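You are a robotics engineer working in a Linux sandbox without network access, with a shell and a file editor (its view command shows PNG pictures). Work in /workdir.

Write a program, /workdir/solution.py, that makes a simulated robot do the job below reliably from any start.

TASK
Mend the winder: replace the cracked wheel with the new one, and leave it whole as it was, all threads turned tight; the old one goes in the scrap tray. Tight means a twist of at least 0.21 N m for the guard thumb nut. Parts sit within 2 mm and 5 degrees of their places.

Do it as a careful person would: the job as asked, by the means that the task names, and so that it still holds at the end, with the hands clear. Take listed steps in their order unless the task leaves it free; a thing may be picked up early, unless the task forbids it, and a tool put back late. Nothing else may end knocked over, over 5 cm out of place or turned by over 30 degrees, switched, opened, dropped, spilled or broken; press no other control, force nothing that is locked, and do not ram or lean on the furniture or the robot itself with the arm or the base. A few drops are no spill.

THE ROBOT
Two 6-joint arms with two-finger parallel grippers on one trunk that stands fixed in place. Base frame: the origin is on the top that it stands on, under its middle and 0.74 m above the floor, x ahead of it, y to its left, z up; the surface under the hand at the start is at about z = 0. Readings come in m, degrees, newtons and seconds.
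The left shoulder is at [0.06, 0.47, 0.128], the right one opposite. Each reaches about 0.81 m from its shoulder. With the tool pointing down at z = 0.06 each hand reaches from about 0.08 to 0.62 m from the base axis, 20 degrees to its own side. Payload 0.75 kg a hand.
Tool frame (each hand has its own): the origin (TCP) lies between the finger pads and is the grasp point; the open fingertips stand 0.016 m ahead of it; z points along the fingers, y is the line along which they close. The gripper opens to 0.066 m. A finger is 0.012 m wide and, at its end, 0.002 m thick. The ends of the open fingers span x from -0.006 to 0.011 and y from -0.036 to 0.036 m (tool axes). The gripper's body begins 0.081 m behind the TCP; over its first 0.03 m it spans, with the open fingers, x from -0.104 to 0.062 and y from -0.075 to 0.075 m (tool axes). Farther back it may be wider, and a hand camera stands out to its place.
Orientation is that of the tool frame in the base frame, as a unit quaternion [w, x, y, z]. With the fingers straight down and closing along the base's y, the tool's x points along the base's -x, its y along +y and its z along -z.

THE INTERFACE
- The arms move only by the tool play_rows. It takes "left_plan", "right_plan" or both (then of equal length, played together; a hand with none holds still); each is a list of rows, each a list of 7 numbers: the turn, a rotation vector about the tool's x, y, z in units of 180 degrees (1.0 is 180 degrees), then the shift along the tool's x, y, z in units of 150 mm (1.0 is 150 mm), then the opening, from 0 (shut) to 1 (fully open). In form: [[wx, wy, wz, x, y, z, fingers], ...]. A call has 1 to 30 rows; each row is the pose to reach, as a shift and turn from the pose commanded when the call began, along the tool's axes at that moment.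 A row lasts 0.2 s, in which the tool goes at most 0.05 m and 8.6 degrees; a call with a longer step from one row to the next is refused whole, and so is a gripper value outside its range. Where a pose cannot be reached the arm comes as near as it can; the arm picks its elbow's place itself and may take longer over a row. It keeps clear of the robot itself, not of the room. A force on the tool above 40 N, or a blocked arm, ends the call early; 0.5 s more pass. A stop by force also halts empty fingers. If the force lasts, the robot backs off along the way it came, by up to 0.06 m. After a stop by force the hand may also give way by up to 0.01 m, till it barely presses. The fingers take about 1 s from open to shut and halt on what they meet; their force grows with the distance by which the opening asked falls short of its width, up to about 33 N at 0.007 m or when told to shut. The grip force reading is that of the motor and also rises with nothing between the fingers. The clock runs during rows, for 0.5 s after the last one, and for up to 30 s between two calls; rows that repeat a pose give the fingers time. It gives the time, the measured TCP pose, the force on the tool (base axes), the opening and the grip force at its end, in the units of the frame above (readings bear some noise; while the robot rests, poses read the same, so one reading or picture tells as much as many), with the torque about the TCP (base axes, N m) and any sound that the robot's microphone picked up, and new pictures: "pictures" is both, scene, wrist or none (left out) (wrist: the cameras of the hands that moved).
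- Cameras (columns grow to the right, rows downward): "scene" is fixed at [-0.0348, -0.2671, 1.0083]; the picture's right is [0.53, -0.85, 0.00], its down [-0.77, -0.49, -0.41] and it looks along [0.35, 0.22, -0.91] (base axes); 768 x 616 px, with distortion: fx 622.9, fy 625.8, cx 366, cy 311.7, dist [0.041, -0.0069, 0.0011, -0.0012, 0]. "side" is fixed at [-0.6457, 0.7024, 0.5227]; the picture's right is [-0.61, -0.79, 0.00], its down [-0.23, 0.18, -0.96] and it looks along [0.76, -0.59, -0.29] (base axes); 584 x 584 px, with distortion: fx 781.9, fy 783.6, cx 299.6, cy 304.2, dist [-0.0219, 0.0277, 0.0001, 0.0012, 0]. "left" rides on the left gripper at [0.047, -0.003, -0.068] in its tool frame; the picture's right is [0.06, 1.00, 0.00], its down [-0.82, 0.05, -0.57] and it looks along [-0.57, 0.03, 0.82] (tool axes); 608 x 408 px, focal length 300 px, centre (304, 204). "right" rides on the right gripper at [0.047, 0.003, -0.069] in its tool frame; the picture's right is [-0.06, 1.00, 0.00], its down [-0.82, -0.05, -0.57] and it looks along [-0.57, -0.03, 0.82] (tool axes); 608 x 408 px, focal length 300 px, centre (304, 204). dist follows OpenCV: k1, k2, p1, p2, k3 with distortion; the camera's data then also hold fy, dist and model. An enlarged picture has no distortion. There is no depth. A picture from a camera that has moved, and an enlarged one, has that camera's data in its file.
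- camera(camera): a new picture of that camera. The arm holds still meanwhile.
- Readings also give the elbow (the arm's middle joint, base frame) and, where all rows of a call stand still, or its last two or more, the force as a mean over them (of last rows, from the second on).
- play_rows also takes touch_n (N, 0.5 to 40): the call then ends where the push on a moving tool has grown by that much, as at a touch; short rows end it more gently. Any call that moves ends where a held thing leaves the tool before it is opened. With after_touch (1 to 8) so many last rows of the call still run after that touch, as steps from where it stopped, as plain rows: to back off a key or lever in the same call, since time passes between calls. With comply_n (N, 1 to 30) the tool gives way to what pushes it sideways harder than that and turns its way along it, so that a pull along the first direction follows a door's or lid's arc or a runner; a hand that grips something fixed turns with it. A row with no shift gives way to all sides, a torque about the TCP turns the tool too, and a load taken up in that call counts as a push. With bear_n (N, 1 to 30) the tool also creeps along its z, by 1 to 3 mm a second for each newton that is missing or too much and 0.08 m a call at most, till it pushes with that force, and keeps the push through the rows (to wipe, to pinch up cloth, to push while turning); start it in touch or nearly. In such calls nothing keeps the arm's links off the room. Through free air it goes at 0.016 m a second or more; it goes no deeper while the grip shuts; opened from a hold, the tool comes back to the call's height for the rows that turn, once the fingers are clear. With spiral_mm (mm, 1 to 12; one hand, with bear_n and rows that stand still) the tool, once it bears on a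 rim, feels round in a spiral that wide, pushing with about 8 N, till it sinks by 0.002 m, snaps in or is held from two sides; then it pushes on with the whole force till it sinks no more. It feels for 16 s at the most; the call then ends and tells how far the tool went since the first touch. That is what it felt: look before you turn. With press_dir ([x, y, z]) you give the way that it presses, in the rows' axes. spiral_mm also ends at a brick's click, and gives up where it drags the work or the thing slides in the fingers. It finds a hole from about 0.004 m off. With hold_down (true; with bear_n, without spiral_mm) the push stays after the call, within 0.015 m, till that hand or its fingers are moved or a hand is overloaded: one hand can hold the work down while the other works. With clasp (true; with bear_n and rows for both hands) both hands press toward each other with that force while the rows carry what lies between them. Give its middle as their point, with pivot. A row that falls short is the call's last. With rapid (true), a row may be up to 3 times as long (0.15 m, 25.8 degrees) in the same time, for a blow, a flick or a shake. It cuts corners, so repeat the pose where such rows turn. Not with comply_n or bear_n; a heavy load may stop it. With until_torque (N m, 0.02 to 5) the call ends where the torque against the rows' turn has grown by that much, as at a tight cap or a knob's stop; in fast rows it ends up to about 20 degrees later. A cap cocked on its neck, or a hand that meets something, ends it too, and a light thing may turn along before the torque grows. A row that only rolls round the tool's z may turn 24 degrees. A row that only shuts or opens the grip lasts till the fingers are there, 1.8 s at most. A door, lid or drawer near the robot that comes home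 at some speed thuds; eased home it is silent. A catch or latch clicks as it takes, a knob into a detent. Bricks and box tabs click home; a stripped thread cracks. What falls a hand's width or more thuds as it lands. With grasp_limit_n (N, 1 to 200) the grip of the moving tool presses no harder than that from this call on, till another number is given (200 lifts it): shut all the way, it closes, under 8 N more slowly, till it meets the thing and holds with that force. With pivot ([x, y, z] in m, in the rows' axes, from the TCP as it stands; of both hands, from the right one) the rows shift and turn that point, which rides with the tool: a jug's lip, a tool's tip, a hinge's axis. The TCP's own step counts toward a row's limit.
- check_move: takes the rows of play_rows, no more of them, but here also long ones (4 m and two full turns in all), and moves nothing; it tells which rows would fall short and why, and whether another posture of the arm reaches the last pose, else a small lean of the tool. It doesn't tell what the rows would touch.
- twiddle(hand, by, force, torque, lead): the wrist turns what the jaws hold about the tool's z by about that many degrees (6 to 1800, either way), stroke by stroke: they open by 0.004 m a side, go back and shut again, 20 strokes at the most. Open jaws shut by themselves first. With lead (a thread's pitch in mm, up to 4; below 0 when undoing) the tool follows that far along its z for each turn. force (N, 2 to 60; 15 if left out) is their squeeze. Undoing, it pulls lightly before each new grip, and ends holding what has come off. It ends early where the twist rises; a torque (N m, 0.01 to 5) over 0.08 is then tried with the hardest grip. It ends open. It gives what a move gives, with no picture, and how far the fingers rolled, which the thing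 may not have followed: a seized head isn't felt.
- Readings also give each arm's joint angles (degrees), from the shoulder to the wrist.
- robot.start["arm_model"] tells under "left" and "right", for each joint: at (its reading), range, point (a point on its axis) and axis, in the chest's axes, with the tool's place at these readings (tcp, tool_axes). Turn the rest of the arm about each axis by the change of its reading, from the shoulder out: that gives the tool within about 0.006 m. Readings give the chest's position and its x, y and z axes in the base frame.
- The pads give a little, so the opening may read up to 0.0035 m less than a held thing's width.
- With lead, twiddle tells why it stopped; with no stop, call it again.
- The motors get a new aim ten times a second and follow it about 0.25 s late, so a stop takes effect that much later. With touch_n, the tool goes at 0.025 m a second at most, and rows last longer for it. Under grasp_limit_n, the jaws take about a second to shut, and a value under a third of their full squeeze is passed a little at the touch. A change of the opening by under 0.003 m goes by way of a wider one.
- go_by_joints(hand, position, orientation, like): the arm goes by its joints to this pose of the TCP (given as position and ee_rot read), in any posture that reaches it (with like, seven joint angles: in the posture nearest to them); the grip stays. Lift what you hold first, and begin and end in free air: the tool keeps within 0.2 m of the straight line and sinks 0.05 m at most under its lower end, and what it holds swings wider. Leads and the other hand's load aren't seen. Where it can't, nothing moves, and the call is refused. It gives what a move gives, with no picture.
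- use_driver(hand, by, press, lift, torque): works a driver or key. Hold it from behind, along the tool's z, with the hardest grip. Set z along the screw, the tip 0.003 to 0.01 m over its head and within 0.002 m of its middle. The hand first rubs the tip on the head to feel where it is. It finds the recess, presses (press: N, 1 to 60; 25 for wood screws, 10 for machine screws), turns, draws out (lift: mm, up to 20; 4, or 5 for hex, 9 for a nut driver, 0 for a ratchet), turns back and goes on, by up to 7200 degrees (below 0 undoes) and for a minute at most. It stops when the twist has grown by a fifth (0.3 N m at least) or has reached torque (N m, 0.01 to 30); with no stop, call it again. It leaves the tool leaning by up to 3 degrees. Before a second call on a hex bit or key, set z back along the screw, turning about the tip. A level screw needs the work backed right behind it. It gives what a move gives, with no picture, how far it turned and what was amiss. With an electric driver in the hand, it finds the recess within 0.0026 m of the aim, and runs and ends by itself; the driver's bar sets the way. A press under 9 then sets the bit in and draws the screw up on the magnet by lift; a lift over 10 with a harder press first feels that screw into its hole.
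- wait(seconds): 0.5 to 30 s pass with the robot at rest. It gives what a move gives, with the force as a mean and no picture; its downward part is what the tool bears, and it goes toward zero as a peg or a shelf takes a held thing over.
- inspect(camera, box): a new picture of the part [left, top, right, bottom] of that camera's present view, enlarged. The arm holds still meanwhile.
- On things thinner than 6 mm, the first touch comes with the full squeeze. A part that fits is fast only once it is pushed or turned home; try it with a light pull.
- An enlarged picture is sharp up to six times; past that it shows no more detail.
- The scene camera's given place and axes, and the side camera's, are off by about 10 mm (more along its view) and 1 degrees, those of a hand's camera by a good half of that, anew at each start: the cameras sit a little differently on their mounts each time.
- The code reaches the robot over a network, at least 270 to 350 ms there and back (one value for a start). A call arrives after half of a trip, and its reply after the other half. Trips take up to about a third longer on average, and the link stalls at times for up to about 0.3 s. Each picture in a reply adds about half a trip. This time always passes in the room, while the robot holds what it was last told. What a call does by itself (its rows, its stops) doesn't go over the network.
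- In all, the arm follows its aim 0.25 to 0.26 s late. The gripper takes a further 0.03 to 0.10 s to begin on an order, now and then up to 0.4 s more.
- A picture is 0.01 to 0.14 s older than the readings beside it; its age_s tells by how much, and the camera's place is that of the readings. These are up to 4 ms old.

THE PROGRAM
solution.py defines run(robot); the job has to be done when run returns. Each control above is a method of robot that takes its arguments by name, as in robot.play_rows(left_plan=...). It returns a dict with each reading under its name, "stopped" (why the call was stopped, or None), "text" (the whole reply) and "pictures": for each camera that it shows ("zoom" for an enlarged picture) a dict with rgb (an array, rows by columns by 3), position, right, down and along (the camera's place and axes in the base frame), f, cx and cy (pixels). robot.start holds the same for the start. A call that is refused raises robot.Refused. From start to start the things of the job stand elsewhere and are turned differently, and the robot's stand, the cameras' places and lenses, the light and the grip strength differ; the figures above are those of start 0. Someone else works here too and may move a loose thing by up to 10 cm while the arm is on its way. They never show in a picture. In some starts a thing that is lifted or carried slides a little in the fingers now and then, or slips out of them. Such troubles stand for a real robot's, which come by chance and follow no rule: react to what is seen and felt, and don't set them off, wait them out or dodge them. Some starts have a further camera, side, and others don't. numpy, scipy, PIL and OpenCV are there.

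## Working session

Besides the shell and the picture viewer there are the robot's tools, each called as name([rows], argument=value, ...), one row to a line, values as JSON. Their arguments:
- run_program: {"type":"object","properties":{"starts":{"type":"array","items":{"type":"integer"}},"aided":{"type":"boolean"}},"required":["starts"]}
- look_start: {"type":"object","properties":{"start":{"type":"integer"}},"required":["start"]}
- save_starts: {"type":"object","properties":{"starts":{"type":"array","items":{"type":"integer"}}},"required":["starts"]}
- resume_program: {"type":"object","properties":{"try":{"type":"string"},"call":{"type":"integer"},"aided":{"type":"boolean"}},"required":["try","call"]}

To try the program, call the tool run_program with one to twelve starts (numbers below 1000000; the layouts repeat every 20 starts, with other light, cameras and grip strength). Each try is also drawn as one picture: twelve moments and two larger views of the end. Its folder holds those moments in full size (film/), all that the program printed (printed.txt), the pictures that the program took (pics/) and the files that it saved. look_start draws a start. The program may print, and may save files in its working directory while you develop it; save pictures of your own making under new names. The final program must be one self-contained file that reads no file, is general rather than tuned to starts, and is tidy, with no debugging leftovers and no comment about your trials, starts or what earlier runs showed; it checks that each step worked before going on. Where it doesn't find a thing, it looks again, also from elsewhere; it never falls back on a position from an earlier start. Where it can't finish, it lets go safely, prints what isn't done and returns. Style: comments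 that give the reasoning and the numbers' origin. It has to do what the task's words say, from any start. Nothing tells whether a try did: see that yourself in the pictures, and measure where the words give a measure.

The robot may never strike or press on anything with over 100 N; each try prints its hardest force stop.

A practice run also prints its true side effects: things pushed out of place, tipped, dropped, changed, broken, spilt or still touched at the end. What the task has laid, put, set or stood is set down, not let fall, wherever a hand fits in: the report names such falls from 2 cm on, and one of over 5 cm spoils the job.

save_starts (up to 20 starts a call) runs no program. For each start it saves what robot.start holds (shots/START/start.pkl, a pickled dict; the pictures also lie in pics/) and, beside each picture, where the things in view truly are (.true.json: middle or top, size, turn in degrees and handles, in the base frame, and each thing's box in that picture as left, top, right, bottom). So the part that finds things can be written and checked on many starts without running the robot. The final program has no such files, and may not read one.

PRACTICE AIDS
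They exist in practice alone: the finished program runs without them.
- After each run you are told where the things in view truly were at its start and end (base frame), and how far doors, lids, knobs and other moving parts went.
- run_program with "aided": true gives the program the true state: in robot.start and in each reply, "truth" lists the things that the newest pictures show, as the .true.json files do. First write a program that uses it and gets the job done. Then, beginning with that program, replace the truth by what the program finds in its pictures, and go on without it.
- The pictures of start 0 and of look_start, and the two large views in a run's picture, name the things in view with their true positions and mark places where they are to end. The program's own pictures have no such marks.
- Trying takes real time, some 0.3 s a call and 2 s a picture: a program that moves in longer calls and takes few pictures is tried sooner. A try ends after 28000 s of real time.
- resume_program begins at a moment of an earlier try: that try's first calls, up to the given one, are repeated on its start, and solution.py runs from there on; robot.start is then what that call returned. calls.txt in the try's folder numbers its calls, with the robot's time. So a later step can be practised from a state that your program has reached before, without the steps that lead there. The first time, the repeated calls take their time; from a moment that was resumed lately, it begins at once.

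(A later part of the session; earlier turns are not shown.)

```bash
cd /workdir && cat src/30_things.py src/40_arm.py
```

```text
# ---------------------------------------------------------------- the things
# Sizes are measured from enlarged pictures. The winder's frame lies on the
# bench under the spindle, with y toward the spool. The leaflet's lies in
# the middle of its footprint, with x away from its printed face.

BODY_X, BODY_Y, BODY_TOP, BODY_ROUNDING = (-0.0475, 0.0475), (-0.0798, 0.120), 0.0472, 0.009
SPOOL, SPOOL_RADIUS, SPOOL_TOP = (0.020, 0.0951), 0.0119, 0.0866
BOBBIN, BOBBIN_RADIUS, BOBBIN_TOP = (-0.020, -0.062), 0.0099, 0.0627
SPINDLE_TIP, PITCH, THREAD_TRAVEL = 0.0925, 0.00125, 0.0075
WALL_Y = -0.65  # the winder is screwed to the bench, and the bench stands in a corner
SEARCHED_X, SEARCHED_Y = (-0.44, 0.28), (-0.52, 0.65)  # the bench, less the hand's width along the walls
TRAY_X, TRAY_Y, TRAY_RIM, TRAY_WALL, TRAY_FLOOR = (-0.05, 0.05), (-0.065, 0.065), 0.025, 0.007, 0.004
LEAFLET_FOOT, LEAFLET_END, LEAFLET_RIDGE, LEAFLET_LEAN = 0.0965, 0.21, 0.265, 0.14
LEAFLET_FACE = unit(np.array([-LEAFLET_RIDGE, 0, LEAFLET_LEAN]))


def border(xs, ys, z, grow=0.0):
    """Points round a rectangle that is grown by that much."""
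    (x0, x1), (y0, y1) = np.add(xs, (-grow, grow)), np.add(ys, (-grow, grow))
    return np.vstack([grid((x0, x1), np.linspace(y0, y1, 9), z), grid(np.linspace(x0, x1, 6)[1:-1], (y0, y1), z)])


def winder_outline(eye):
    """The body's rounded upper edges, the spool and the bobbin."""
    r = BODY_ROUNDING
    (x0, x1), (y0, y1), z = np.add(BODY_X, (r, -r)), np.add(BODY_Y, (r, -r)), BODY_TOP - r
    stretches = []
    for start, end, side, count in (((x0, y0, z), (x0, y1, z), (-1, 0, 0), 50),
                                    ((x1, y0, z), (x1, y1, z), (1, 0, 0), 50),
                                    ((x0, y0, z), (x1, y0, z), (0, -1, 0), 25),
                                    ((x0, y1, z), (x1, y1, z), (0, 1, 0), 25)):
        if (eye - start) @ side < r:  # else the wall below this edge shows, and hides its outline
            stretches.append(flank(start, end, r, side + 0.2 * UP, cream, wood, eye, count))
    sideways = np.cross(UP, eye - [*SPOOL, 0])
    if across(sideways) > 0.03:
        stretches += [flank((*SPOOL, 0.054), (*SPOOL, 0.084), SPOOL_RADIUS, side, red, but(red), eye, 10)
                      for side in (sideways, -sideways)]
    return stretches + [rim(radius, top, colour, but(colour), eye, far_side(radius, eye, middle), middle, 36)
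                        for middle, radius, top, colour in ((SPOOL, SPOOL_RADIUS, SPOOL_TOP, red),
                                                            (BOBBIN, BOBBIN_RADIUS, BOBBIN_TOP, steel))]


def tray_outline(eye):
    corners = grid(TRAY_X, TRAY_Y, TRAY_RIM - 0.001)[[0, 1, 3, 2]]
    sides = polygon(corners, blue, [but(blue)] * 4, 20)
    return [side for side in sides if (eye - side[0][0]) @ side[2][0] < 0]


def on_leaflet(ys, heights):
    points = grid(0.0, ys, heights)
    points[:, 0] = LEAFLET_LEAN * points[:, 2] / LEAFLET_RIDGE - LEAFLET_FOOT
    return points


def leaflet_outline(eye):
    corners = on_leaflet((-LEAFLET_END, LEAFLET_END), (0.0, LEAFLET_RIDGE))[[0, 2, 3, 1]]
    return polygon(corners, paper, [wood] + [but(paper)] * 3, 30)


WINDER_MARKS = [(cream, border(BODY_X, BODY_Y, BODY_TOP, -0.008)),
                (but(cream), border(BODY_X, BODY_Y, 0.02, 0.02))]
SPOOL_MARK = (red, circle(0.007, SPOOL_TOP - 0.003, 8) + [*SPOOL, 0])
TRAY_MARKS = [(blue, border(TRAY_X, TRAY_Y, TRAY_RIM, -0.008)),
              (but(blue), border(TRAY_X, TRAY_Y, 0.015, 0.012))]
LEAFLET_MARKS = [(paper, on_leaflet(np.linspace(-0.195, 0.195, 9), (0.015, 0.12))),
                 (wood, grid(-LEAFLET_FOOT - 0.015, np.linspace(-0.2, 0.2, 12))),
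                 (but(paper), on_leaflet((-0.23, 0.23), (0.01, 0.04, 0.08, 0.14, 0.2))),
                 (paper, on_leaflet((-0.195, 0.195), (0.04, 0.08, 0.14, 0.2)))]
LEAFLET_HULL = np.vstack([on_leaflet((-LEAFLET_END, LEAFLET_END), (0.0, LEAFLET_RIDGE)),
                          grid(LEAFLET_FOOT, (-LEAFLET_END, LEAFLET_END))])


class Part:
    """A round part of the stack. Its frame lies in the middle of its top face."""

    name = radius = height = seated_top = colour = marks = None
    inset = None  # the radius of the circle that shows on its face
    bore = None   # how far the bore reaches down from the top face
    bite = None   # how far the frame lies beyond the TCP in a grasp

    def __init__(self):
        self.grasped = Pose((0, 0, self.bite), FINGERS_DOWN)  # its place in the tool frame, as aimed for
        self.widths = (2 * self.radius, 2 * self.radius)  # between the fingers, at least and at most
        self.opening = min(2 * self.radius + 0.016, FULL_OPENING)
        self.pose = None  # where it was last seen or left; None while in a hand or out of sight

    def hull(self, margin=0.001):
        return np.vstack([circle(self.radius + margin, z, 24) for z in (margin, -self.height)])

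    def askew(self, closing):
        """0 if pads that close along this line meet it square on, 1 if they would clearly twist it."""
        return 10 * abs(closing[2])

    def make_out(self, look, guess):
        """Its exact pose, if an enlarged picture shows its shape and size near this one."""
        view = look(guess.p, 2.2 * self.radius)
        pose, share = view.fit(self.outline, Pose(guess.p), 0.003, 1.5, snap=True)
        if share > 0.55 and abs(pose.p[2] - guess.p[2]) < 0.008 and self.looks_right(view, pose):
            return pose

    def looks_right(self, view, pose):
        return True


class Nut(Part):
    name, radius, height, bore, seated_top, bite = "thumb nut", 0.015, 0.015, 0.015, 0.087, 0.0055
    colour, inset = staticmethod(steel), 0.0054
    marks = [(steel, np.vstack([circle(0.008), circle(0.012)])), (but(steel), circle(0.0205, -0.004, 16))]

    def outline(self, eye):
        return [rim(0.0143, 0.0, steel, anything), rim(0.0054, 0.0, anything, steel, count=24)]


class Guard(Part):
    name, radius, height, bore, seated_top, bite = "guard", 0.029, 0.026, 0.003, 0.072, 0.002
    colour, inset = staticmethod(red), 0.0045
    marks = [(red, np.vstack([circle(0.021), circle(0.026)])), (but(red), circle(0.037, -0.008, 16))]

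    def outline(self, eye):
        return [rim(0.029, -0.0005, red, but(red), eye, far_side(0.029, eye) if across(eye) > 0.059 else (0, 180), count=90)]


class Wheel(Part):
    radius, height, bore, seated_top, bite = 0.0195, 0.013, 0.013, 0.0645, 0.0065
    inset = 0.0133

    def __init__(self, name, tyre):
        super().__init__()
        self.name, self.tyre, self.colour = name, tyre, tyre
        self.marks = [(yellow, circle(0.009)), (tyre, circle(0.016))]

    def outline(self, eye):
        """The hub's chamfer is lit on the near side; elsewhere it is as dark as a new tyre."""
        near = far_side(self.radius, eye)[0]
        return [rim(0.0134, 0.0, yellow, self.tyre, eye, (0, 40)),
                rim(0.0128 if self.tyre is new_tyre else 0.0133, 0.0, yellow, self.tyre, eye, (80, 180)),
                rim(self.radius, -0.0012, self.tyre, anything, eye, (near + 10, 180)),
                rim(self.radius, -0.012, self.tyre, anything, eye, (0, near - 10))]

    def looks_right(self, view, pose):
        """The old tyre has gone grey: its brightness is 105 to 150, the new one's 35 to 55."""
        return (view.colour_at(pose.out(circle(0.016))).max() > 75) == (self.tyre is old_tyre)


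class Tumbled(Part):
    """A part that has fallen and stands on its rim or leans. Its frame lies in its middle, with z along its axis."""

    bite = 0.008  # the fingertips then clear the ground

    def __init__(self, part):
        self.part, self.name, self.radius, self.height = part, part.name, part.radius, part.radius
        self.marks = [(part.colour, circle(0.3 * part.height, 0.7 * part.radius)),
                      (but(part.colour), circle(1.2 * part.radius + 0.005, 0, 16))]
        super().__init__()
        self.widths = (part.height, np.hypot(part.height, 2 * part.radius))

    def hull(self, margin=0.001):
        return self.part.hull(margin) + UP * self.part.height / 2

    def askew(self, closing):
        """Across the band is best; on the two faces will do."""
        along = (closing @ self.pose.R[:, 2]) ** 2
        return super().askew(closing) + 0.5 * along + 10 * along * (1 - along)

    def outline(self, eye):
        """The band round it, and the face that shows."""
        either, sideways = (anything, anything), np.cross(UP, eye)
        face, far = np.copysign(self.part.height / 2, eye[2]), far_side(self.radius, eye)
        ends = np.outer((0.85 * face, -0.85 * face), UP)  # its edges are chamfered
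        return ([flank(*ends, self.radius, side, *either, eye, 15) for side in (sideways, -sideways)]
                + [rim(self.radius, z, *either, eye, (0, far[0]), count=48) for z in ends[:, 2]]
                + [rim(self.radius - 0.0005, face, *either, eye, far, count=24),
                   rim(self.part.inset, face, *either, count=16)])

    def make_out(self, look, guess):
        """Try it every way round. Only the band is sure to have its colour: the nut's faces mirror the ground."""
        view, shifts, found = look(guess.p, 0.1), patch((0, 0), 0.01, 0.001), []
        for yaw, tilt, _ in grid(range(0, 180, 9), range(20, 161, 10)):
            pose = Pose(guess.p, spin(yaw) @ turn([0, np.radians(tilt), 0]))
            band = rim(self.radius, 0, anything, anything, pose.into(view.pose.p), (0, 50), count=24)[0]
            score = (view.agreement(self.outline, pose, shifts)
                     * view.scan([(self.part.colour, band)], pose.p + shifts, pose.R))
            found.append((score.max(), pose.shifted(shifts[score.argmax()])))
        score, pose = max(found, key=lambda scored: scored[0])
        if score > 0.4:  # the part scores 0.43 to 0.75, wood grain and glare seldom over 0.4
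            return pose

# ---------------------------------------------------------------- an arm

FULL_OPENING = 0.066
WRIST = 0.200     # behind the TCP; this and the next from robot.start["arm_model"]
STRETCH = 0.606   # shoulder to wrist with a straight elbow
ROLL_LIMIT = 155  # the last joint stops at 175 degrees either way


def finger_edges(opening, side):
    """Tip corner and upward direction of a finger's front and back edge, in the tool frame."""
    flip, gap = np.array([1, side, 1]), np.array([0, opening / 2, 0])
    return ((gap + [0.0080, 0.0003, 0.0172]) * flip, flip * [0.160, 0.545, -1],
            (gap + [-0.0019, 0.0, 0.0156]) * flip, flip * [-0.366, 0.105, -1])


def fingers_outline(opening):
    stretches = []
    for side in (-1, 1):
        front, up_front, back, up_back = finger_edges(opening, side)
        for start, end, outward, count in (
                (front + 0.002 * up_front, front + 0.022 * up_front, (1, side, 0), 25),
                (back + 0.002 * up_back, back + 0.030 * up_back, (0, -side, 0), 25),
                (0.85 * front + 0.15 * back, 0.15 * front + 0.85 * back, (0, -side, 0.3), 10)):
            stretches.append((np.linspace(start, end, count), np.tile(unit(end - start), (count, 1)),
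                              np.tile(outward, (count, 1)), black, but(black)))
    return lambda eye: stretches


def finger_hull(opening, side):
    """A finger is a wedge: 12 mm wide at its tip, 56 by 30 mm at its root."""
    return np.vstack([grid((-0.003, 0.009), side * (opening / 2 + np.array([-0.0005, 0.003])), 0.0175),
                      grid((-0.028, 0.028), side * (opening / 2 + np.array([0.004, 0.033])), -0.045)])


def hand_points(opening):
    """Points on the fingers, their rail, the camera, its mount and the wrist, in the tool frame."""
    fingers = [np.linspace(*np.split(finger_hull(opening, side), 2), 8).reshape(-1, 3) for side in (-1, 1)]
    return np.vstack(fingers + [border((-0.02, 0.02), (-0.076, 0.076), -0.068),
                                grid((0.045, 0.065), (-0.012, 0.012), -0.066),
                                grid((-0.06, -0.083, -0.106), (-0.025, 0, 0.025), (-0.081, -0.125)),
                                circle(0.045, -0.14), circle(0.045, -0.2)])


class Arm:
    """One arm. Poses given to and by it are true ones, as far as its camera has shown.

    The motors' readings are off by millimetres and degrees, but by the same
    amount in the same posture. That error is measured against the winder.
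    """

    def __init__(self, robot, side):
        self.robot, self.side, self.camera = robot, side, Camera(robot, side)
        self.shoulder = np.add(robot.start["chest position"], robot.start["arm_model"][side]["point"][1])
        self.load, self.held = None, None  # the part in the fingers, and its pose in the tool frame
        self.note(robot.start)
        self.aim = self.read  # what the motors are told
        self.grip = 1.0
        self.mount = self.read.inverse() @ self.camera.lens.pose  # the camera's pose in the tool frame
        self.calibrated = False
        self.shift_error, self.turn_error = np.zeros(3), np.zeros(3)

    def note(self, reply):
        w, x, y, z = reply[self.side + "_ee_rot"]
        self.read = Pose(reply[self.side + "_position"], Rotation.from_quat([x, y, z, w]).as_matrix())
        self.opening = reply[self.side + "_opening"]
        self.moment = reply[self.side + "_moment"][2]

    # -- where the tool is

    def heading(self, p):
        return bearing(p - self.shoulder)

    @property
    def tool(self):
        # The turn error comes from the arm's joints, so it swings round with the arm.
        error = turn(spin(self.heading(self.read.p)) @ self.turn_error)
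        return Pose(self.read.p + self.shift_error, error @ self.read.R)

    def reading_for(self, pose):
        p = pose.p - self.shift_error
        return Pose(p, turn(spin(self.heading(p)) @ self.turn_error).T @ pose.R)

    def correct(self, true):
        """Take this as the tool's true pose at the present readings."""
        self.shift_error = true.p - self.read.p
        self.turn_error = spin(-self.heading(self.read.p)) @ rotvec_of(true.R @ self.read.R.T)

    def roll(self, pose):
        """The last joint's angle."""
        return wrap(bearing(np.cross(pose.R[:, 1], UP)) - self.heading(pose.p))

    def slack(self, pose):
        """By how much the arm could stretch farther than this pose needs."""
        return STRETCH - np.linalg.norm(self.reading_for(pose).out([0, 0, -WRIST]) - self.shoulder)

    def reaches(self, p):
        """Whether the fingers can point straight down there, with the elbow still well bent."""
        return self.slack(pointing_down(p, 0)) > 0.02

    def elbow(self, pose):
        """The elbow's rear corner from above: it swings out behind the shoulder as the arm folds."""
        wrist = pose.out([0, 0, -WRIST]) - self.shoulder
        pitch = np.arctan2(wrist[2], across(wrist)) + np.arccos(min(np.linalg.norm(wrist) / STRETCH, 1))
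        return self.shoulder + unit(at_height(wrist, 0)) * (STRETCH / 2 * np.cos(pitch) - 0.085)

    def within_reach(self, pose):
        """The pose, leant toward the shoulder if the wrist would be too far out."""
        reading = self.reading_for(pose)
        back, home = -reading.R[:, 2], self.shoulder - reading.p
        far = np.linalg.norm(home)
        widest = np.arccos(np.clip((far ** 2 + WRIST ** 2 - (STRETCH - 0.012) ** 2) / (2 * far * WRIST), -1, 1))
        lean = max(np.radians(angle_between(back, home)) - widest, 0)
        return Pose(pose.p, turn(unit(np.cross(back, home)) * lean) @ pose.R)

    # -- its camera

    def look(self, point=None, radius=None):
        self.camera.lens.pose = self.tool @ self.mount
        view = self.camera.look(point, radius)
        view.pose = self.camera.lens.pose
        for side in (-1, 1):
            view.mask(self.tool.out(finger_hull(self.opening, side)))
        return view

    def calibrate(self):
        """Find where the camera sits on the hand, from how it sees the empty fingers."""
        view = self.camera.look()
        view.pose = self.mount
        fingers, share = view.fit(fingers_outline(self.opening), Pose(), 0.006, 0.6)
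        if share > 0.75 and np.linalg.norm(fingers.p) < 0.025:
            self.mount = fingers.inverse() @ self.mount
            self.calibrated = True
        return self.calibrated

    # -- moving

    def plan(self, aims):
        """These aims as the rows of a call. A turn of over 180 degrees goes on the same way round."""
        rows, turned = [], np.zeros(3)
        for aim in aims:
            step = self.aim.inverse() @ aim
            short = rotvec_of(step.R) / np.pi
            turned = min(short, short - 2 * unit(short), key=lambda way: np.linalg.norm(way - turned))
            rows.append([*turned.tolist(), *(step.p / 0.15).tolist(), self.grip])
        return {self.side + "_plan": rows}

    def blocked(self, aims):
        """For up to 30 aims along this way, the last included: whether the arm would fall short of them.

        The mast on the robot's trunk leans this way or that, and only the robot itself knows how.
        """
        aims = aims[::-int(np.ceil(len(aims) / 30))][::-1]
        short = re.search(r"fall short: row ([\d, ]+)", self.robot.check_move(**self.plan(aims))["text"])
        numbers = re.findall(r"\d+", short[1]) if short else []
        return [str(row + 1) in numbers for row in range(len(aims))]

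    def play(self, aims, **options):
        """Send the motors through these aims, one a row. Tells whether all rows ran."""
        for first in range(0, len(aims), 30):
            batch = aims[first:first + 30]
            reply = self.robot.play_rows(**self.plan(batch), **options)
            self.note(reply)
            missing = self.read.inverse() @ batch[-1]  # sag and friction account for 0.02 m and 8 degrees
            short = "out of reach" in reply["text"] and (
                np.linalg.norm(missing.p) > 0.025 or np.degrees(np.linalg.norm(rotvec_of(missing.R))) > 12)
            if not reply["stopped"] and not short:
                self.aim = batch[-1]
            elif not short and "line" in reply["stopped"]:  # after a touch, the aim is level with the tool
                way = unit(batch[-1].p - self.aim.p)
                self.aim = self.aim.shifted(way * ((self.read.p - self.aim.p) @ way))
            else:
                self.aim = self.read
            self.check_load()
            if short:
                raise OutOfReach(f"the {self.side} arm fell short")
            if reply["stopped"]:
                return False
        return True

    def check_load(self):
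        if self.load and self.opening < self.load.widths[0] - 0.008:
            part, self.load = self.load, None
            raise Mishap(f"the {part.name} slipped out of the fingers")

    def line(self, start, end, step, degrees=8.2):
        """Poses from start to end; the tool rolls the way that its last joint allows."""
        yaw = (self.heading(end.p) + self.roll(end)) - (self.heading(start.p) + self.roll(start))
        lean = rotvec_of(spin(-yaw) @ end.R @ start.R.T)
        swept = abs(yaw) + np.degrees(np.linalg.norm(lean))
        count = int(max(np.linalg.norm(end.p - start.p) / step, swept / degrees)) + 1  # a row may turn 8.6
        return [Pose(start.p + k * (end.p - start.p), spin(k * yaw) @ turn(k * lean) @ start.R)
                for k in np.arange(1, count + 1) / count]

    def route(self, *poses, step=0.025):
        """The aims that lead through these poses."""
        aims = [self.aim]
        for pose in poses:
            aims += self.line(aims[-1], self.reading_for(self.within_reach(pose)), step)
        return aims[1:]

    def go(self, *poses, step=0.025):
        if not self.play(self.route(*poses, step=step)):
            raise Mishap(f"the {self.side} arm met something on its way")

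    def shift(self, by, step=0.006, **options):
        return self.play(self.line(self.aim, self.aim.shifted(by), step), **options)

    def nudge(self, pose):
        """Move the aim by what is still missing, which makes up for sag and friction."""
        now = self.tool
        self.play(self.line(self.aim, Pose(self.aim.p + pose.p - now.p, pose.R @ now.R.T @ self.aim.R), 0.006))

    def centre(self, pose, tolerance):
        """Bring the tool over this pose. Its height stays, as reversing that upsets the rest."""
        for _ in range(6):
            if across(self.tool.p - pose.p) < tolerance and angle_between(self.tool.R[:, 2], pose.R[:, 2]) < 1:
                break
            self.nudge(Pose(at_height(pose.p, self.tool.p[2]), pose.R))

    def lower(self, pose):
        """Go down to this pose in steps, each of which makes up for the sideways error."""
        stuck = 0.0
        while self.tool.p[2] > pose.p[2] + 0.0012 and stuck < 0.03:  # friction alone holds back 0.02 m
            height = self.tool.p[2]
            drop = min(height - pose.p[2], 0.006)
            self.nudge(Pose(at_height(pose.p, height - drop), pose.R))
            stuck = stuck + drop if height - self.tool.p[2] < 0.0005 else 0.0

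    def settle(self, pose):
        """Bring the tool to this pose from above or, if it has gone too far, from below."""
        self.lower(pose.shifted(UP * 0.0005))
        for _ in range(4):
            if self.tool.p[2] < pose.p[2] - 0.002:
                self.nudge(pose)
        self.centre(pose, 0.0012)

    def sink(self, height, force):
        """Go straight down till something bears the tool, as is expected at this height.

        Friction can feel like a touch, so an early one counts only if it comes
        again. Tells by how much the tool has stayed above the height.
        """
        for _ in range(6):
            before = self.tool.p[2]
            free = self.shift(-UP * (max(before - height, 0) + 0.016), step=0.004, touch_n=force)
            left = self.tool.p[2] - height
            if left < -0.008 or not free and (left < 0.0015 or before - self.tool.p[2] < 0.001):
                break
        return left

    def wiggle(self):
        """Bear down with about 10 N while circling and rolling a little, so that a bore finds its shaft.

        A plain push doesn't do it: the joints' friction keeps the hand from giving way sideways.
        """
        self.play([Pose(self.aim.p + spin(45 * k) @ [0.0035 * min((24 - k) / 4, 1), 0, -0.009 * min(k / 5, 1)],
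                        spin(10 * np.sin(k * np.pi / 6)) @ self.aim.R) for k in range(1, 25)])

    def rolls(self, degrees):
        """The aims for a roll about the fingers' axis, anticlockwise from above."""
        count = int(abs(degrees) / 23.5) + 1  # a row that only rolls may turn 24 degrees
        return [self.aim @ Pose(R=spin(-degrees * k / count)) for k in range(1, count + 1)]

    def roll_range(self):
        """Between which angles the last joint can turn here."""
        now, ends = self.roll(self.read), []
        for end in (-ROLL_LIMIT, ROLL_LIMIT):
            blocked = self.blocked(self.rolls(end - now))
            ends.append(now + (end - now) * max(blocked.index(True) - 1, 0) / len(blocked) if any(blocked) else end)
        return ends

    def twist(self, degrees, rise=0.0, rest=0, **options):
        """Roll and rise by that much, and then stand still for some rows."""
        aims = self.rolls(degrees)
        aims = [aim @ Pose((0, 0, -rise * (k + 1) / len(aims))) for k, aim in enumerate(aims)]
        return self.play(aims + aims[-1:] * rest, **options)

    def open(self, opening):
        if self.load:
            self.load.pose, self.load = self.tool @ self.held, None
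        self.grip = opening / FULL_OPENING
        self.play([self.aim])

    def shut_on(self, part):
        """Tells whether the fingers have stopped at the part's width; the pads give 0.0035 m at most."""
        self.open(0.0)
        self.held = self.tool.inverse() @ part.pose
        return part.widths[0] - 0.005 < self.opening < part.widths[1] + 0.002
```

```bash
cd /workdir && cat src/50_bench.py
```

```text
# ---------------------------------------------------------------- the bench

ROOM = 0.02  # what the hand keeps from things, where it can: it strays by up to 0.01 m


def outside(excess):
    """Distance from a solid, given by how much a point exceeds its bounds along each axis."""
    return np.linalg.norm(np.maximum(excess, 0), axis=-1) + np.minimum(excess.max(-1), 0)


def from_box(points, xs, ys, top):
    return outside(np.maximum([xs[0], ys[0], -1] - points, points - [xs[1], ys[1], top]))


def from_post(points, middle, radius, top):
    return outside(np.stack([across(points[..., :2] - middle[:2]) - radius, points[..., 2] - top], -1))


def patch(middle, half, step):
    """Bench points in a square."""
    steps = np.arange(-half, half + step / 2, step)
    return grid(steps, steps) + at_height(middle, 0)


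def ahead(step):
    """Bench points in front of the robot."""
    return grid(np.arange(-0.05, 0.65, step), np.arange(-0.5, 0.5, step))


def standing(pose):
    """The nearest pose that stands flat on the bench."""
    return Pose(at_height(pose.p, 0), spin(bearing(pose.R[:, 0])))


class Bench:
    """What stands where. The scene camera's picture of the winder fixes the frame for all else."""

    def __init__(self, robot, parts):
        self.camera, self.parts = Camera(robot, "scene"), parts
        self.winder = self.leaflet = self.tray = self.overview = None

    # -- finding things

    def find_leaflet(self, view):
        """It stands ahead of the robot and shows its face; seen on edge, a streak of glare would pass for it."""
        spots = ahead(0.014)
        for guess, _ in view.candidates(LEAFLET_MARKS, spots[spots[:, 0] > 0.2], range(-60, 61, 5), 8):
            pose, share = view.fit(leaflet_outline, guess, (0.015, 0.015, 0.005), (1, 1, 4))
            if share > 0.5 and angle_between(pose.into(view.pose.p) + [LEAFLET_FOOT, 0, 0], LEAFLET_FACE) < 70:
                return standing(pose)

    def find_winder(self, view):
        for guess, score in view.candidates([SPOOL_MARK] + WINDER_MARKS, ahead(0.005), range(-180, 180, 5)):
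            pose, share = view.fit(winder_outline, guess, (0.005, 0.005, 0.001), (0.3, 0.3, 4))
            if score * share > 0.3:
                return standing(pose)

    def find_tray(self, view):
        for guess, score in view.candidates(TRAY_MARKS, ahead(0.006), range(-90, 90, 10), 2):
            pose, share = view.fit(tray_outline, guess, (0.01, 0.01, 0.005), (1, 1, 8))
            if score > 0.7 and share > 0.35:
                return standing(pose)

    def take_stock(self, view):
        """Tells whether, with this picture, the three large things have been found."""
        self.leaflet = self.leaflet or self.find_leaflet(view)
        self.without_leaflet(view)
        self.winder = self.winder or self.find_winder(view)
        self.tray = self.tray or self.find_tray(view)
        return self.leaflet and self.winder and self.tray

    def without_leaflet(self, view):
        """Its drawings look like the parts."""
        if self.leaflet:
            view.mask(self.leaflet.out(LEAFLET_HULL))
        return view

    def remember(self, stack):
        """Keep the view of the bench, with the stack painted out, to tell later what has come to lie where."""
        view = self.overview = self.without_leaflet(self.camera.look())
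        body = view.colour_at(self.winder.out(border(BODY_X, BODY_Y, BODY_TOP, -0.012)))
        view.fill(view.rgb, np.vstack([part.pose.out(part.hull(0.003)) for part in stack]), body.tolist())

    def confirm(self, look, part, guess):
        return part.make_out(lambda *ball: self.without_leaflet(look(*ball)), guess)

    def ground(self, spots, but_part):
        """The height of what a part would lie on at these spots."""
        levels = [BODY_TOP * (from_box(self.winder.into(spots), BODY_X, BODY_Y, 1) < 0),
                  TRAY_FLOOR * (from_box(self.tray.into(spots), TRAY_X, TRAY_Y, 1) < 0)]
        return np.max(levels + [part.pose.p[2] * (across(spots - part.pose.p) < part.radius)
                                for part in self.parts if part.pose and part is not but_part], 0)

    def find_part(self, look, part, shunned=()):
        """Seek the part on the spindle, and wherever it has room to lie.

        It shows by its colours or, to the scene camera, as something that wasn't there before.
        Only the latter tells the steel nut from the pale winder.
        """
        spots = self.winder.out(grid(np.arange(*SEARCHED_X, 0.002), np.arange(*SEARCHED_Y, 0.002)))
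        for place in shunned:
            spots = spots[across(spots - place) > 0.015]
        spots[:, 2] = self.ground(spots, part) + part.height
        heights = np.arange(part.seated_top, SPINDLE_TIP + part.bore, 0.002) if part.bore else []
        view = self.without_leaflet(look())
        if look == self.camera.look:
            view.compare(self.overview)
        guesses = [guess for guess, _ in view.candidates(part.marks, grid(*self.winder.p[:2], heights))]
        for marks in ([(changed, np.vstack([circle(k * part.radius) for k in (0.5, 0.9)])), part.marks[0]], part.marks):
            guesses += [guess for guess, _ in view.candidates(marks, spots, count=20)
                        if self.distances(guess.p, part).min() > part.height / 2][:4]
        for guess in guesses:
            pose = self.confirm(look, part, guess)
            if pose:
                return pose

    def on_spindle(self, part):
        return across(part.pose.p - self.winder.p) < 0.004

    def in_tray(self, part):
        inside = from_box(self.tray.into(part.pose.p), TRAY_X, TRAY_Y, 1) < -part.radius
        return inside and part.pose.p[2] < TRAY_FLOOR + part.height + 0.005

    # -- keeping clear of them

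    def distances(self, points, but_part=None):
        """From each solid to the points."""
        w, t, leaf = self.winder.into(points), self.tray.into(points), self.leaflet.into(points)
        tray = from_box(t, TRAY_X, TRAY_Y, 1)
        face = (leaf + [LEAFLET_FOOT, 0, 0]) @ LEAFLET_FACE
        leaflet = from_box(leaf, (-LEAFLET_FOOT, LEAFLET_FOOT), (-LEAFLET_END, LEAFLET_END), LEAFLET_RIDGE)
        solids = [from_box(w, BODY_X, BODY_Y, BODY_TOP),
                  from_box(w, (-0.013, 0.013), np.add(BODY_Y, (-0.022, 0.022)), 0.008),  # its screwed-down lugs
                  from_post(w, SPOOL, SPOOL_RADIUS, 0.098), from_post(w, BOBBIN, BOBBIN_RADIUS, 0.068),
                  from_post(w, (0, 0), 0.004, SPINDLE_TIP), from_post(w, (0.022, 0), 0.002, 0.062),  # a brass pin
                  outside(np.stack([np.maximum(tray, -tray - TRAY_WALL), t[..., 2] - TRAY_RIM], -1)),
                  np.maximum(face, leaflet) - 0.008,  # it is light, and seen only from afar
                  from_post(points, (0, 0), 0.045, 0.06), from_post(points, (0, 0), 0.03, 1),  # the robot's trunk
                  from_post(points, (0.06, 0.47), 0.11, 0.05), from_post(points, (0.06, -0.47), 0.11, 0.05)]
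        return np.array(solids + [from_post(points, part.pose.p, part.radius, part.pose.p[2])
                                  for part in self.parts if part.pose and part is not but_part])

    def crowding(self, poses, points, but_part=None):
        """For a body in each of these poses: 0 if it has room all round, 1 for each thing it touches."""
        nearest = self.distances(np.array([pose.out(points) for pose in poses]), but_part).min(-1)
        return (np.maximum(1 - nearest / ROOM, 0) ** 2).sum(0)

    def near_wall(self, elbows):
        """The like for an elbow, which is 0.09 m wide."""
        gaps = self.winder.into(elbows)[:, 1] - WALL_Y - 0.045
        return np.maximum(1 - gaps / ROOM, 0) ** 2

    def free_spots(self, part, arms):
        """Places on the bare bench that these arms reach, with room round the part; the best first."""
        spots = patch(self.winder.p, 0.3, 0.01)
        room = self.distances(spots + UP * 0.01, part).min(0) - part.radius
        spots, room = spots[room > 0.012], room[room > 0.012]
        bare = self.overview.scan([(wood, np.vstack([circle(0.015), circle(0.035), circle(0.055)]))], spots)
        cost = across(spots - self.winder.p) + 3 * np.maximum(0.04 - room, 0) + 0.5 * (1 - bare)
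        cost += 2 * np.maximum(0.16 - across(spots), 0)  # nearer the trunk, the hand can't turn every way
        for arm in arms:  # each keeps to its own side, which leaves the middle free for handing over
            cost += 2 * np.maximum(across(spots - arm.shoulder) - 0.45, 0)
        offered = []
        for spot in spots[np.argsort(cost)]:
            if (spot[0] > 0 and all(across(spot - other) > 0.03 for other in offered)
                    and all(arm.reaches(spot + UP * 0.09) and across(spot - arm.shoulder) > 0.25 for arm in arms)):
                offered.append(spot)
                yield spot
```

```bash
cd /workdir && sed -n 1,260p src/60_job.py
```

```text
# ---------------------------------------------------------------- the job

HOVER = 0.05       # above a grasp: the part is in full view, and the fingers clear the spindle
SIGHT_YAW = -30    # to the winder: the camera sees three of its edges and the spool, and the fingers miss the pin
LEAN = 38          # beyond this the gripper's body would meet the bench; the nut tips over from 27 on
TIGHT = 0.21       # N m, as asked
TIGHTEN_TO = 0.33  # half as much again, as the twist is only reckoned from the motor's torque
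# A bore finds the spindle's chamfered tip from 2 mm off. If it doesn't, the aim is varied by as
# much: first along the camera's line of sight (the tool's x), which the camera judges worst.
AIMS = 0.002 * np.array([(0, 0, 0), (1, 0, 0), (-1, 0, 0), (0, 1, 0), (0, -1, 0), (1.5, 1, 0), (1.5, -1, 0),
                         (-1.5, 1, 0), (-1.5, -1, 0)])


class Job:
    def __init__(self, robot):
        self.arms = [Arm(robot, "left"), Arm(robot, "right")]
        self.arm = None  # the one at work
        self.nut, self.guard = Nut(), Guard()
        self.old, self.new = Wheel("cracked wheel", old_tyre), Wheel("new wheel", new_tyre)
        self.bench = Bench(robot, [self.nut, self.guard, self.old, self.new])

    # -- getting about

    def home(self, arm):
        """High over the arm's own side of the bench, out of the scene camera's way."""
        return pointing_down((0.27, 0.45 * np.sign(arm.shoulder[1]), 0.31), 0)

    def over_spindle(self, height):
        return at_height(self.bench.winder.p, height)

    def body(self):
        """Points on the hand and on what it holds."""
        arm = self.arm
        points = hand_points(arm.opening)
        return np.vstack([points, arm.held.out(arm.load.hull(0))]) if arm.load else points

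    def travel(self, goal):
        """Go up, across and down, by the shortest way that leaves room."""
        arm, bench, start, body = self.arm, self.bench, self.arm.tool, self.body()
        aside = unit(np.cross(UP, goal.p - start.p))
        ways = []
        for lift in (0, 0.03, 0.06, 0.1):
            height = max(start.p[2], goal.p[2]) + lift
            for rise, fall in ((height, height), (start.p[2] + lift, goal.p[2] + lift)):
                up, over = Pose(at_height(start.p, rise), start.R), Pose(at_height(goal.p, fall), goal.R)
                level = arm.line(up, over, 0.015, 7)
                for bow in (0, -0.05, 0.05, -0.12, 0.12):
                    bowed = [pose.shifted(aside * bow * np.sin(np.pi * (k + 1) / len(level)))
                             for k, pose in enumerate(level)]
                    way = arm.line(start, up, 0.015) + bowed + arm.line(over, goal, 0.015)
                    length = np.linalg.norm(np.diff([pose.p for pose in way], axis=0), axis=1).sum()
                    ways.append((length, way))
        queue = sorted((length, False, k) for k, (length, _) in enumerate(ways))
        while queue:  # a way costs at least its length, so only the short ones need rating
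            cost, rated, k = queue.pop(0)
            way = [arm.within_reach(pose) for pose in ways[k][1]]
            if not rated:
                cost += 0.3 * (bench.crowding(way, body) + bench.near_wall([arm.elbow(pose) for pose in way])).sum()
                queue = sorted(queue + [(cost, True, k)])
            elif not any(arm.blocked(arm.route(*way))):
                return arm.go(*way)
        raise OutOfReach(f"there is no way for the {arm.side} arm")

    def rise(self, height):
        """Straight up, till the TCP is about that high. Going up, it trails its aim by 0.01 m."""
        arm = self.arm
        for _ in range(3):
            if arm.tool.p[2] < height - 0.006:
                arm.go(Pose(at_height(arm.tool.p, height + 0.01), arm.tool.R), step=0.012)

    def park(self):
        if self.arm:
            self.travel(self.home(self.arm))
            self.arm = None

    def take_over(self, arm):
        if arm is not self.arm:
            self.park()
            self.arm = arm
        if not arm.calibrated:
            self.get_bearings()

    def get_bearings(self):
        """Measure where the arm's camera sits and by how much its readings are off."""
        arm, bench, winder = self.arm, self.bench, self.bench.winder
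        arm.open(0.05)  # the fingers read true once they have moved
        arm.open(FULL_OPENING)
        yaw, spots = bearing(winder.R[:, 0]), patch(winder.p, 0.2, 0.008)
        for swung, height in ((0, 0.19), (-40, 0.17), (40, 0.17), (-80, 0.2), (80, 0.2), (0, 0.23)):
            place = winder.out([0, 0.02, height]) - spin(yaw + swung) @ [0.025, 0, 0]
            self.travel(pointing_down(place, yaw + swung))
            arm.camera.balance(bench.without_leaflet(arm.look()), spots[bench.distances(spots).min(0) > 0.02])
            if arm.calibrated or arm.calibrate():
                view = self.view_past_parts()
                for guess, _ in view.candidates(WINDER_MARKS + [SPOOL_MARK], patch(winder.p, 0.07, 0.003), [yaw]):
                    found, share = view.fit(winder_outline, guess, 0.01, 4)
                    if share > 0.55:
                        arm.correct(winder @ found.inverse() @ arm.tool)
                        return
        raise Trouble(f"the {arm.side} hand's camera doesn't make out the winder")

    def view_past_parts(self):
        arm = self.arm
        view = arm.look()
        for part in self.bench.parts:
            pose = arm.tool @ arm.held if part is arm.load else part.pose
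            if pose:
                view.mask(pose.out(part.hull()))
        return view

    def sight(self):
        """Measure the tool's true pose anew, against the winder."""
        arm, winder = self.arm, self.bench.winder
        view = self.view_past_parts()
        for doubt in (1, 3):
            found, share = view.fit(winder_outline, winder, 0.002 * doubt, doubt)
            if share > 0.55:
                arm.correct(winder @ found.inverse() @ arm.tool)
                return

    def tool_for(self, part, p, held=None, worst=np.inf):
        """The tool's best pose for the part at p: to grasp it there or, given how it is held, to put it there."""
        arm, winder = self.arm, self.bench.winder
        at_spindle = across(p - winder.p) < 0.01
        liked = bearing(winder.R[:, 0]) + SIGHT_YAW if at_spindle else arm.heading(p) + arm.roll(arm.tool)
        sight_line = np.linspace(arm.mount.p, [part.radius, 0, 0.005], 12)
        points = np.vstack([hand_points(part.opening), sight_line])
        options = []
        for swung in range(-180, 180, 10):
            tool = Pose(p, spin(liked + swung)) @ (held or part.grasped).inverse()
            if not held:
                tool = arm.within_reach(tool.shifted(UP * 0.02))
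                tool = tool.shifted(p - UP * 0.006 - tool.out(part.grasped.p + UP * 0.006))
            crowding = self.bench.crowding([tool.shifted(UP * z) for z in (0, 0.025, HOVER)], points, part).max()
            askew = 0 if held else part.askew(tool.R[:, 1])
            options.append((crowding + askew + abs(swung) / (200 if at_spindle else 1000), tool))
        return self.best_of(options, worst)

    def best_of(self, options, worst=np.inf):
        """Of these costs and poses, the cheapest pose that the arm can take."""
        arm = self.arm
        options = sorted(((cost + 300 * max(0.01 - arm.slack(tool), 0) + 10 * (abs(arm.roll(tool)) > ROLL_LIMIT - 15), tool)
                          for cost, tool in options), key=lambda option: option[0])
        for cost, tool in options:
            if cost < min(options[0][0] + 1, worst) and not arm.blocked(arm.route(tool.shifted(UP * HOVER), tool))[-1]:
                return tool
        raise OutOfReach(f"there is no room for the {arm.side} hand")

    # -- finding things

    def lookouts(self):
        """Ways to look for something: with the hands out of the way, and then with each hand's camera."""
        self.park()
        yield self.bench.camera.look
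        for arm in self.arms:
            self.arm = arm
            for y in (0.28, 0.08):
                place = np.array([0.26, y * np.sign(arm.shoulder[1]), 0.33])  # above the leaflet's ridge
                for roll in (0, 120, -120):
                    arm.go(pointing_down(place, arm.heading(place) + roll))
                    yield arm.look
            arm.go(self.home(arm))
            self.arm = None

    def search(self, name, find):
        for look in self.lookouts():
            found = find(look)
            if found:
                return found
        raise Trouble(f"{name} can't be found")

    def survey(self):
        """Take both hands out of the scene camera's way, and see what stands where."""
        bench = self.bench
        for arm in self.arms:
            # The hands start just in front of the leaflet's ridge: back off from it first.
            back = arm.tool.p + [-0.06, 0.1 * (self.home(arm).p[1] - arm.tool.p[1]), 0]
            arm.go(Pose(at_height(back, max(back[2], 0.29)), arm.tool.R), self.home(arm))
        bench.camera.balance(bench.camera.look(), patch((0.25, 0), 0.25, 0.01))
        self.search("the winder, the tray or the leaflet", lambda look: bench.take_stock(look()))
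        stack = (self.old, self.guard, self.nut)
        for part in stack:
            part.pose = Pose(self.over_spindle(part.seated_top))
        self.park()
        bench.remember(stack)
        self.new.pose = bench.find_part(bench.camera.look, self.new)

    def see(self, part, within):
        """Look at the part from where the hand is. Tells whether it lies where it was thought to."""
        bench, expected = self.bench, part.pose
        if expected.p[2] > BODY_TOP:
            self.sight()
        found = bench.confirm(self.arm.look, part, expected) or bench.find_part(self.arm.look, part)
        part.pose = found or expected
        return found and np.linalg.norm(found.p - expected.p) < within

    # -- handling parts

    def working_point(self, p):
        """Where the TCP must be able to point straight down, to work at p."""
        return at_height(p, 0.115 if across(p - self.bench.winder.p) < 0.01 else 0.05)

    def arm_for(self, *places):
        """The arm that reaches all these places best; failing that, the first of them."""
        def rank(arm):
            slacks = [arm.slack(pointing_down(self.working_point(p), 0)) for p in places]
            reaches = all(arm.reaches(self.working_point(p)) for p in places)
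            return reaches, (min(slacks) + 0.02 * (arm is self.arm) if reaches else slacks[0])
        return max(self.arms, key=rank)

    def locate(self, shapes):
        """Find a part, wherever it has got to. shapes: how it may lie, each with the places tried in vain."""
        def find(look):
            for shape, shunned in shapes.items():
                shape.pose = self.bench.find_part(look, shape, shunned)
                if shape.pose:
                    return shape
        return self.search(f"the {next(iter(shapes)).name}", find)

    def pick(self, part, target):
        """Lift the part, flat or tumbled, with the arm that suits the target."""
        bench, shapes = self.bench, {part: [], Tumbled(part): []}
        for _ in range(8):
            shape = next((shape for shape in shapes if shape.pose), None) or self.locate(shapes)
            self.take_over(self.arm_for(shape.pose.p, target))
            arm, expected = self.arm, shape.pose
            arm.open(FULL_OPENING)
            self.travel(self.tool_for(shape, expected.p).shifted(UP * HOVER))
            if not self.see(shape, 0.012):
                if shape.pose is expected:
                    shapes[shape].append(expected.p)
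                    shape.pose = None
            elif self.unscrew() if shape is self.nut and bench.on_spindle(shape) else self.grasp(shape):
                clear = SPINDLE_TIP + 0.012 if bench.on_spindle(shape) else shape.pose.p[2] + 0.015
                arm.load, shape.pose = shape, None
                self.rise(clear + shape.height + arm.held.p[2])
                return
            else:
                arm.open(FULL_OPENING)
                self.rise(shape.pose.p[2] + HOVER)
        raise Trouble(f"the {part.name} can't be grasped")

    def grasp(self, part):
        """Lower the open fingers round the part, with a look before they pass its top and one at the end."""
        arm = self.arm
        arm.open(part.opening)
        grasp = self.tool_for(part, part.pose.p)
        for above, within in ((0.018, 0.007), (0.0, 0.005)):
            goal = grasp.shifted(UP * above)
            arm.centre(goal, 0.002)
            arm.lower(goal)
            expected = part.pose.p
            if not self.see(part, within):
                return False
            grasp = grasp.shifted(part.pose.p - expected)
        arm.settle(grasp)
        return arm.tool.p[2] < grasp.p[2] + 0.004 and arm.shut_on(part)

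    def measure_load(self):
```

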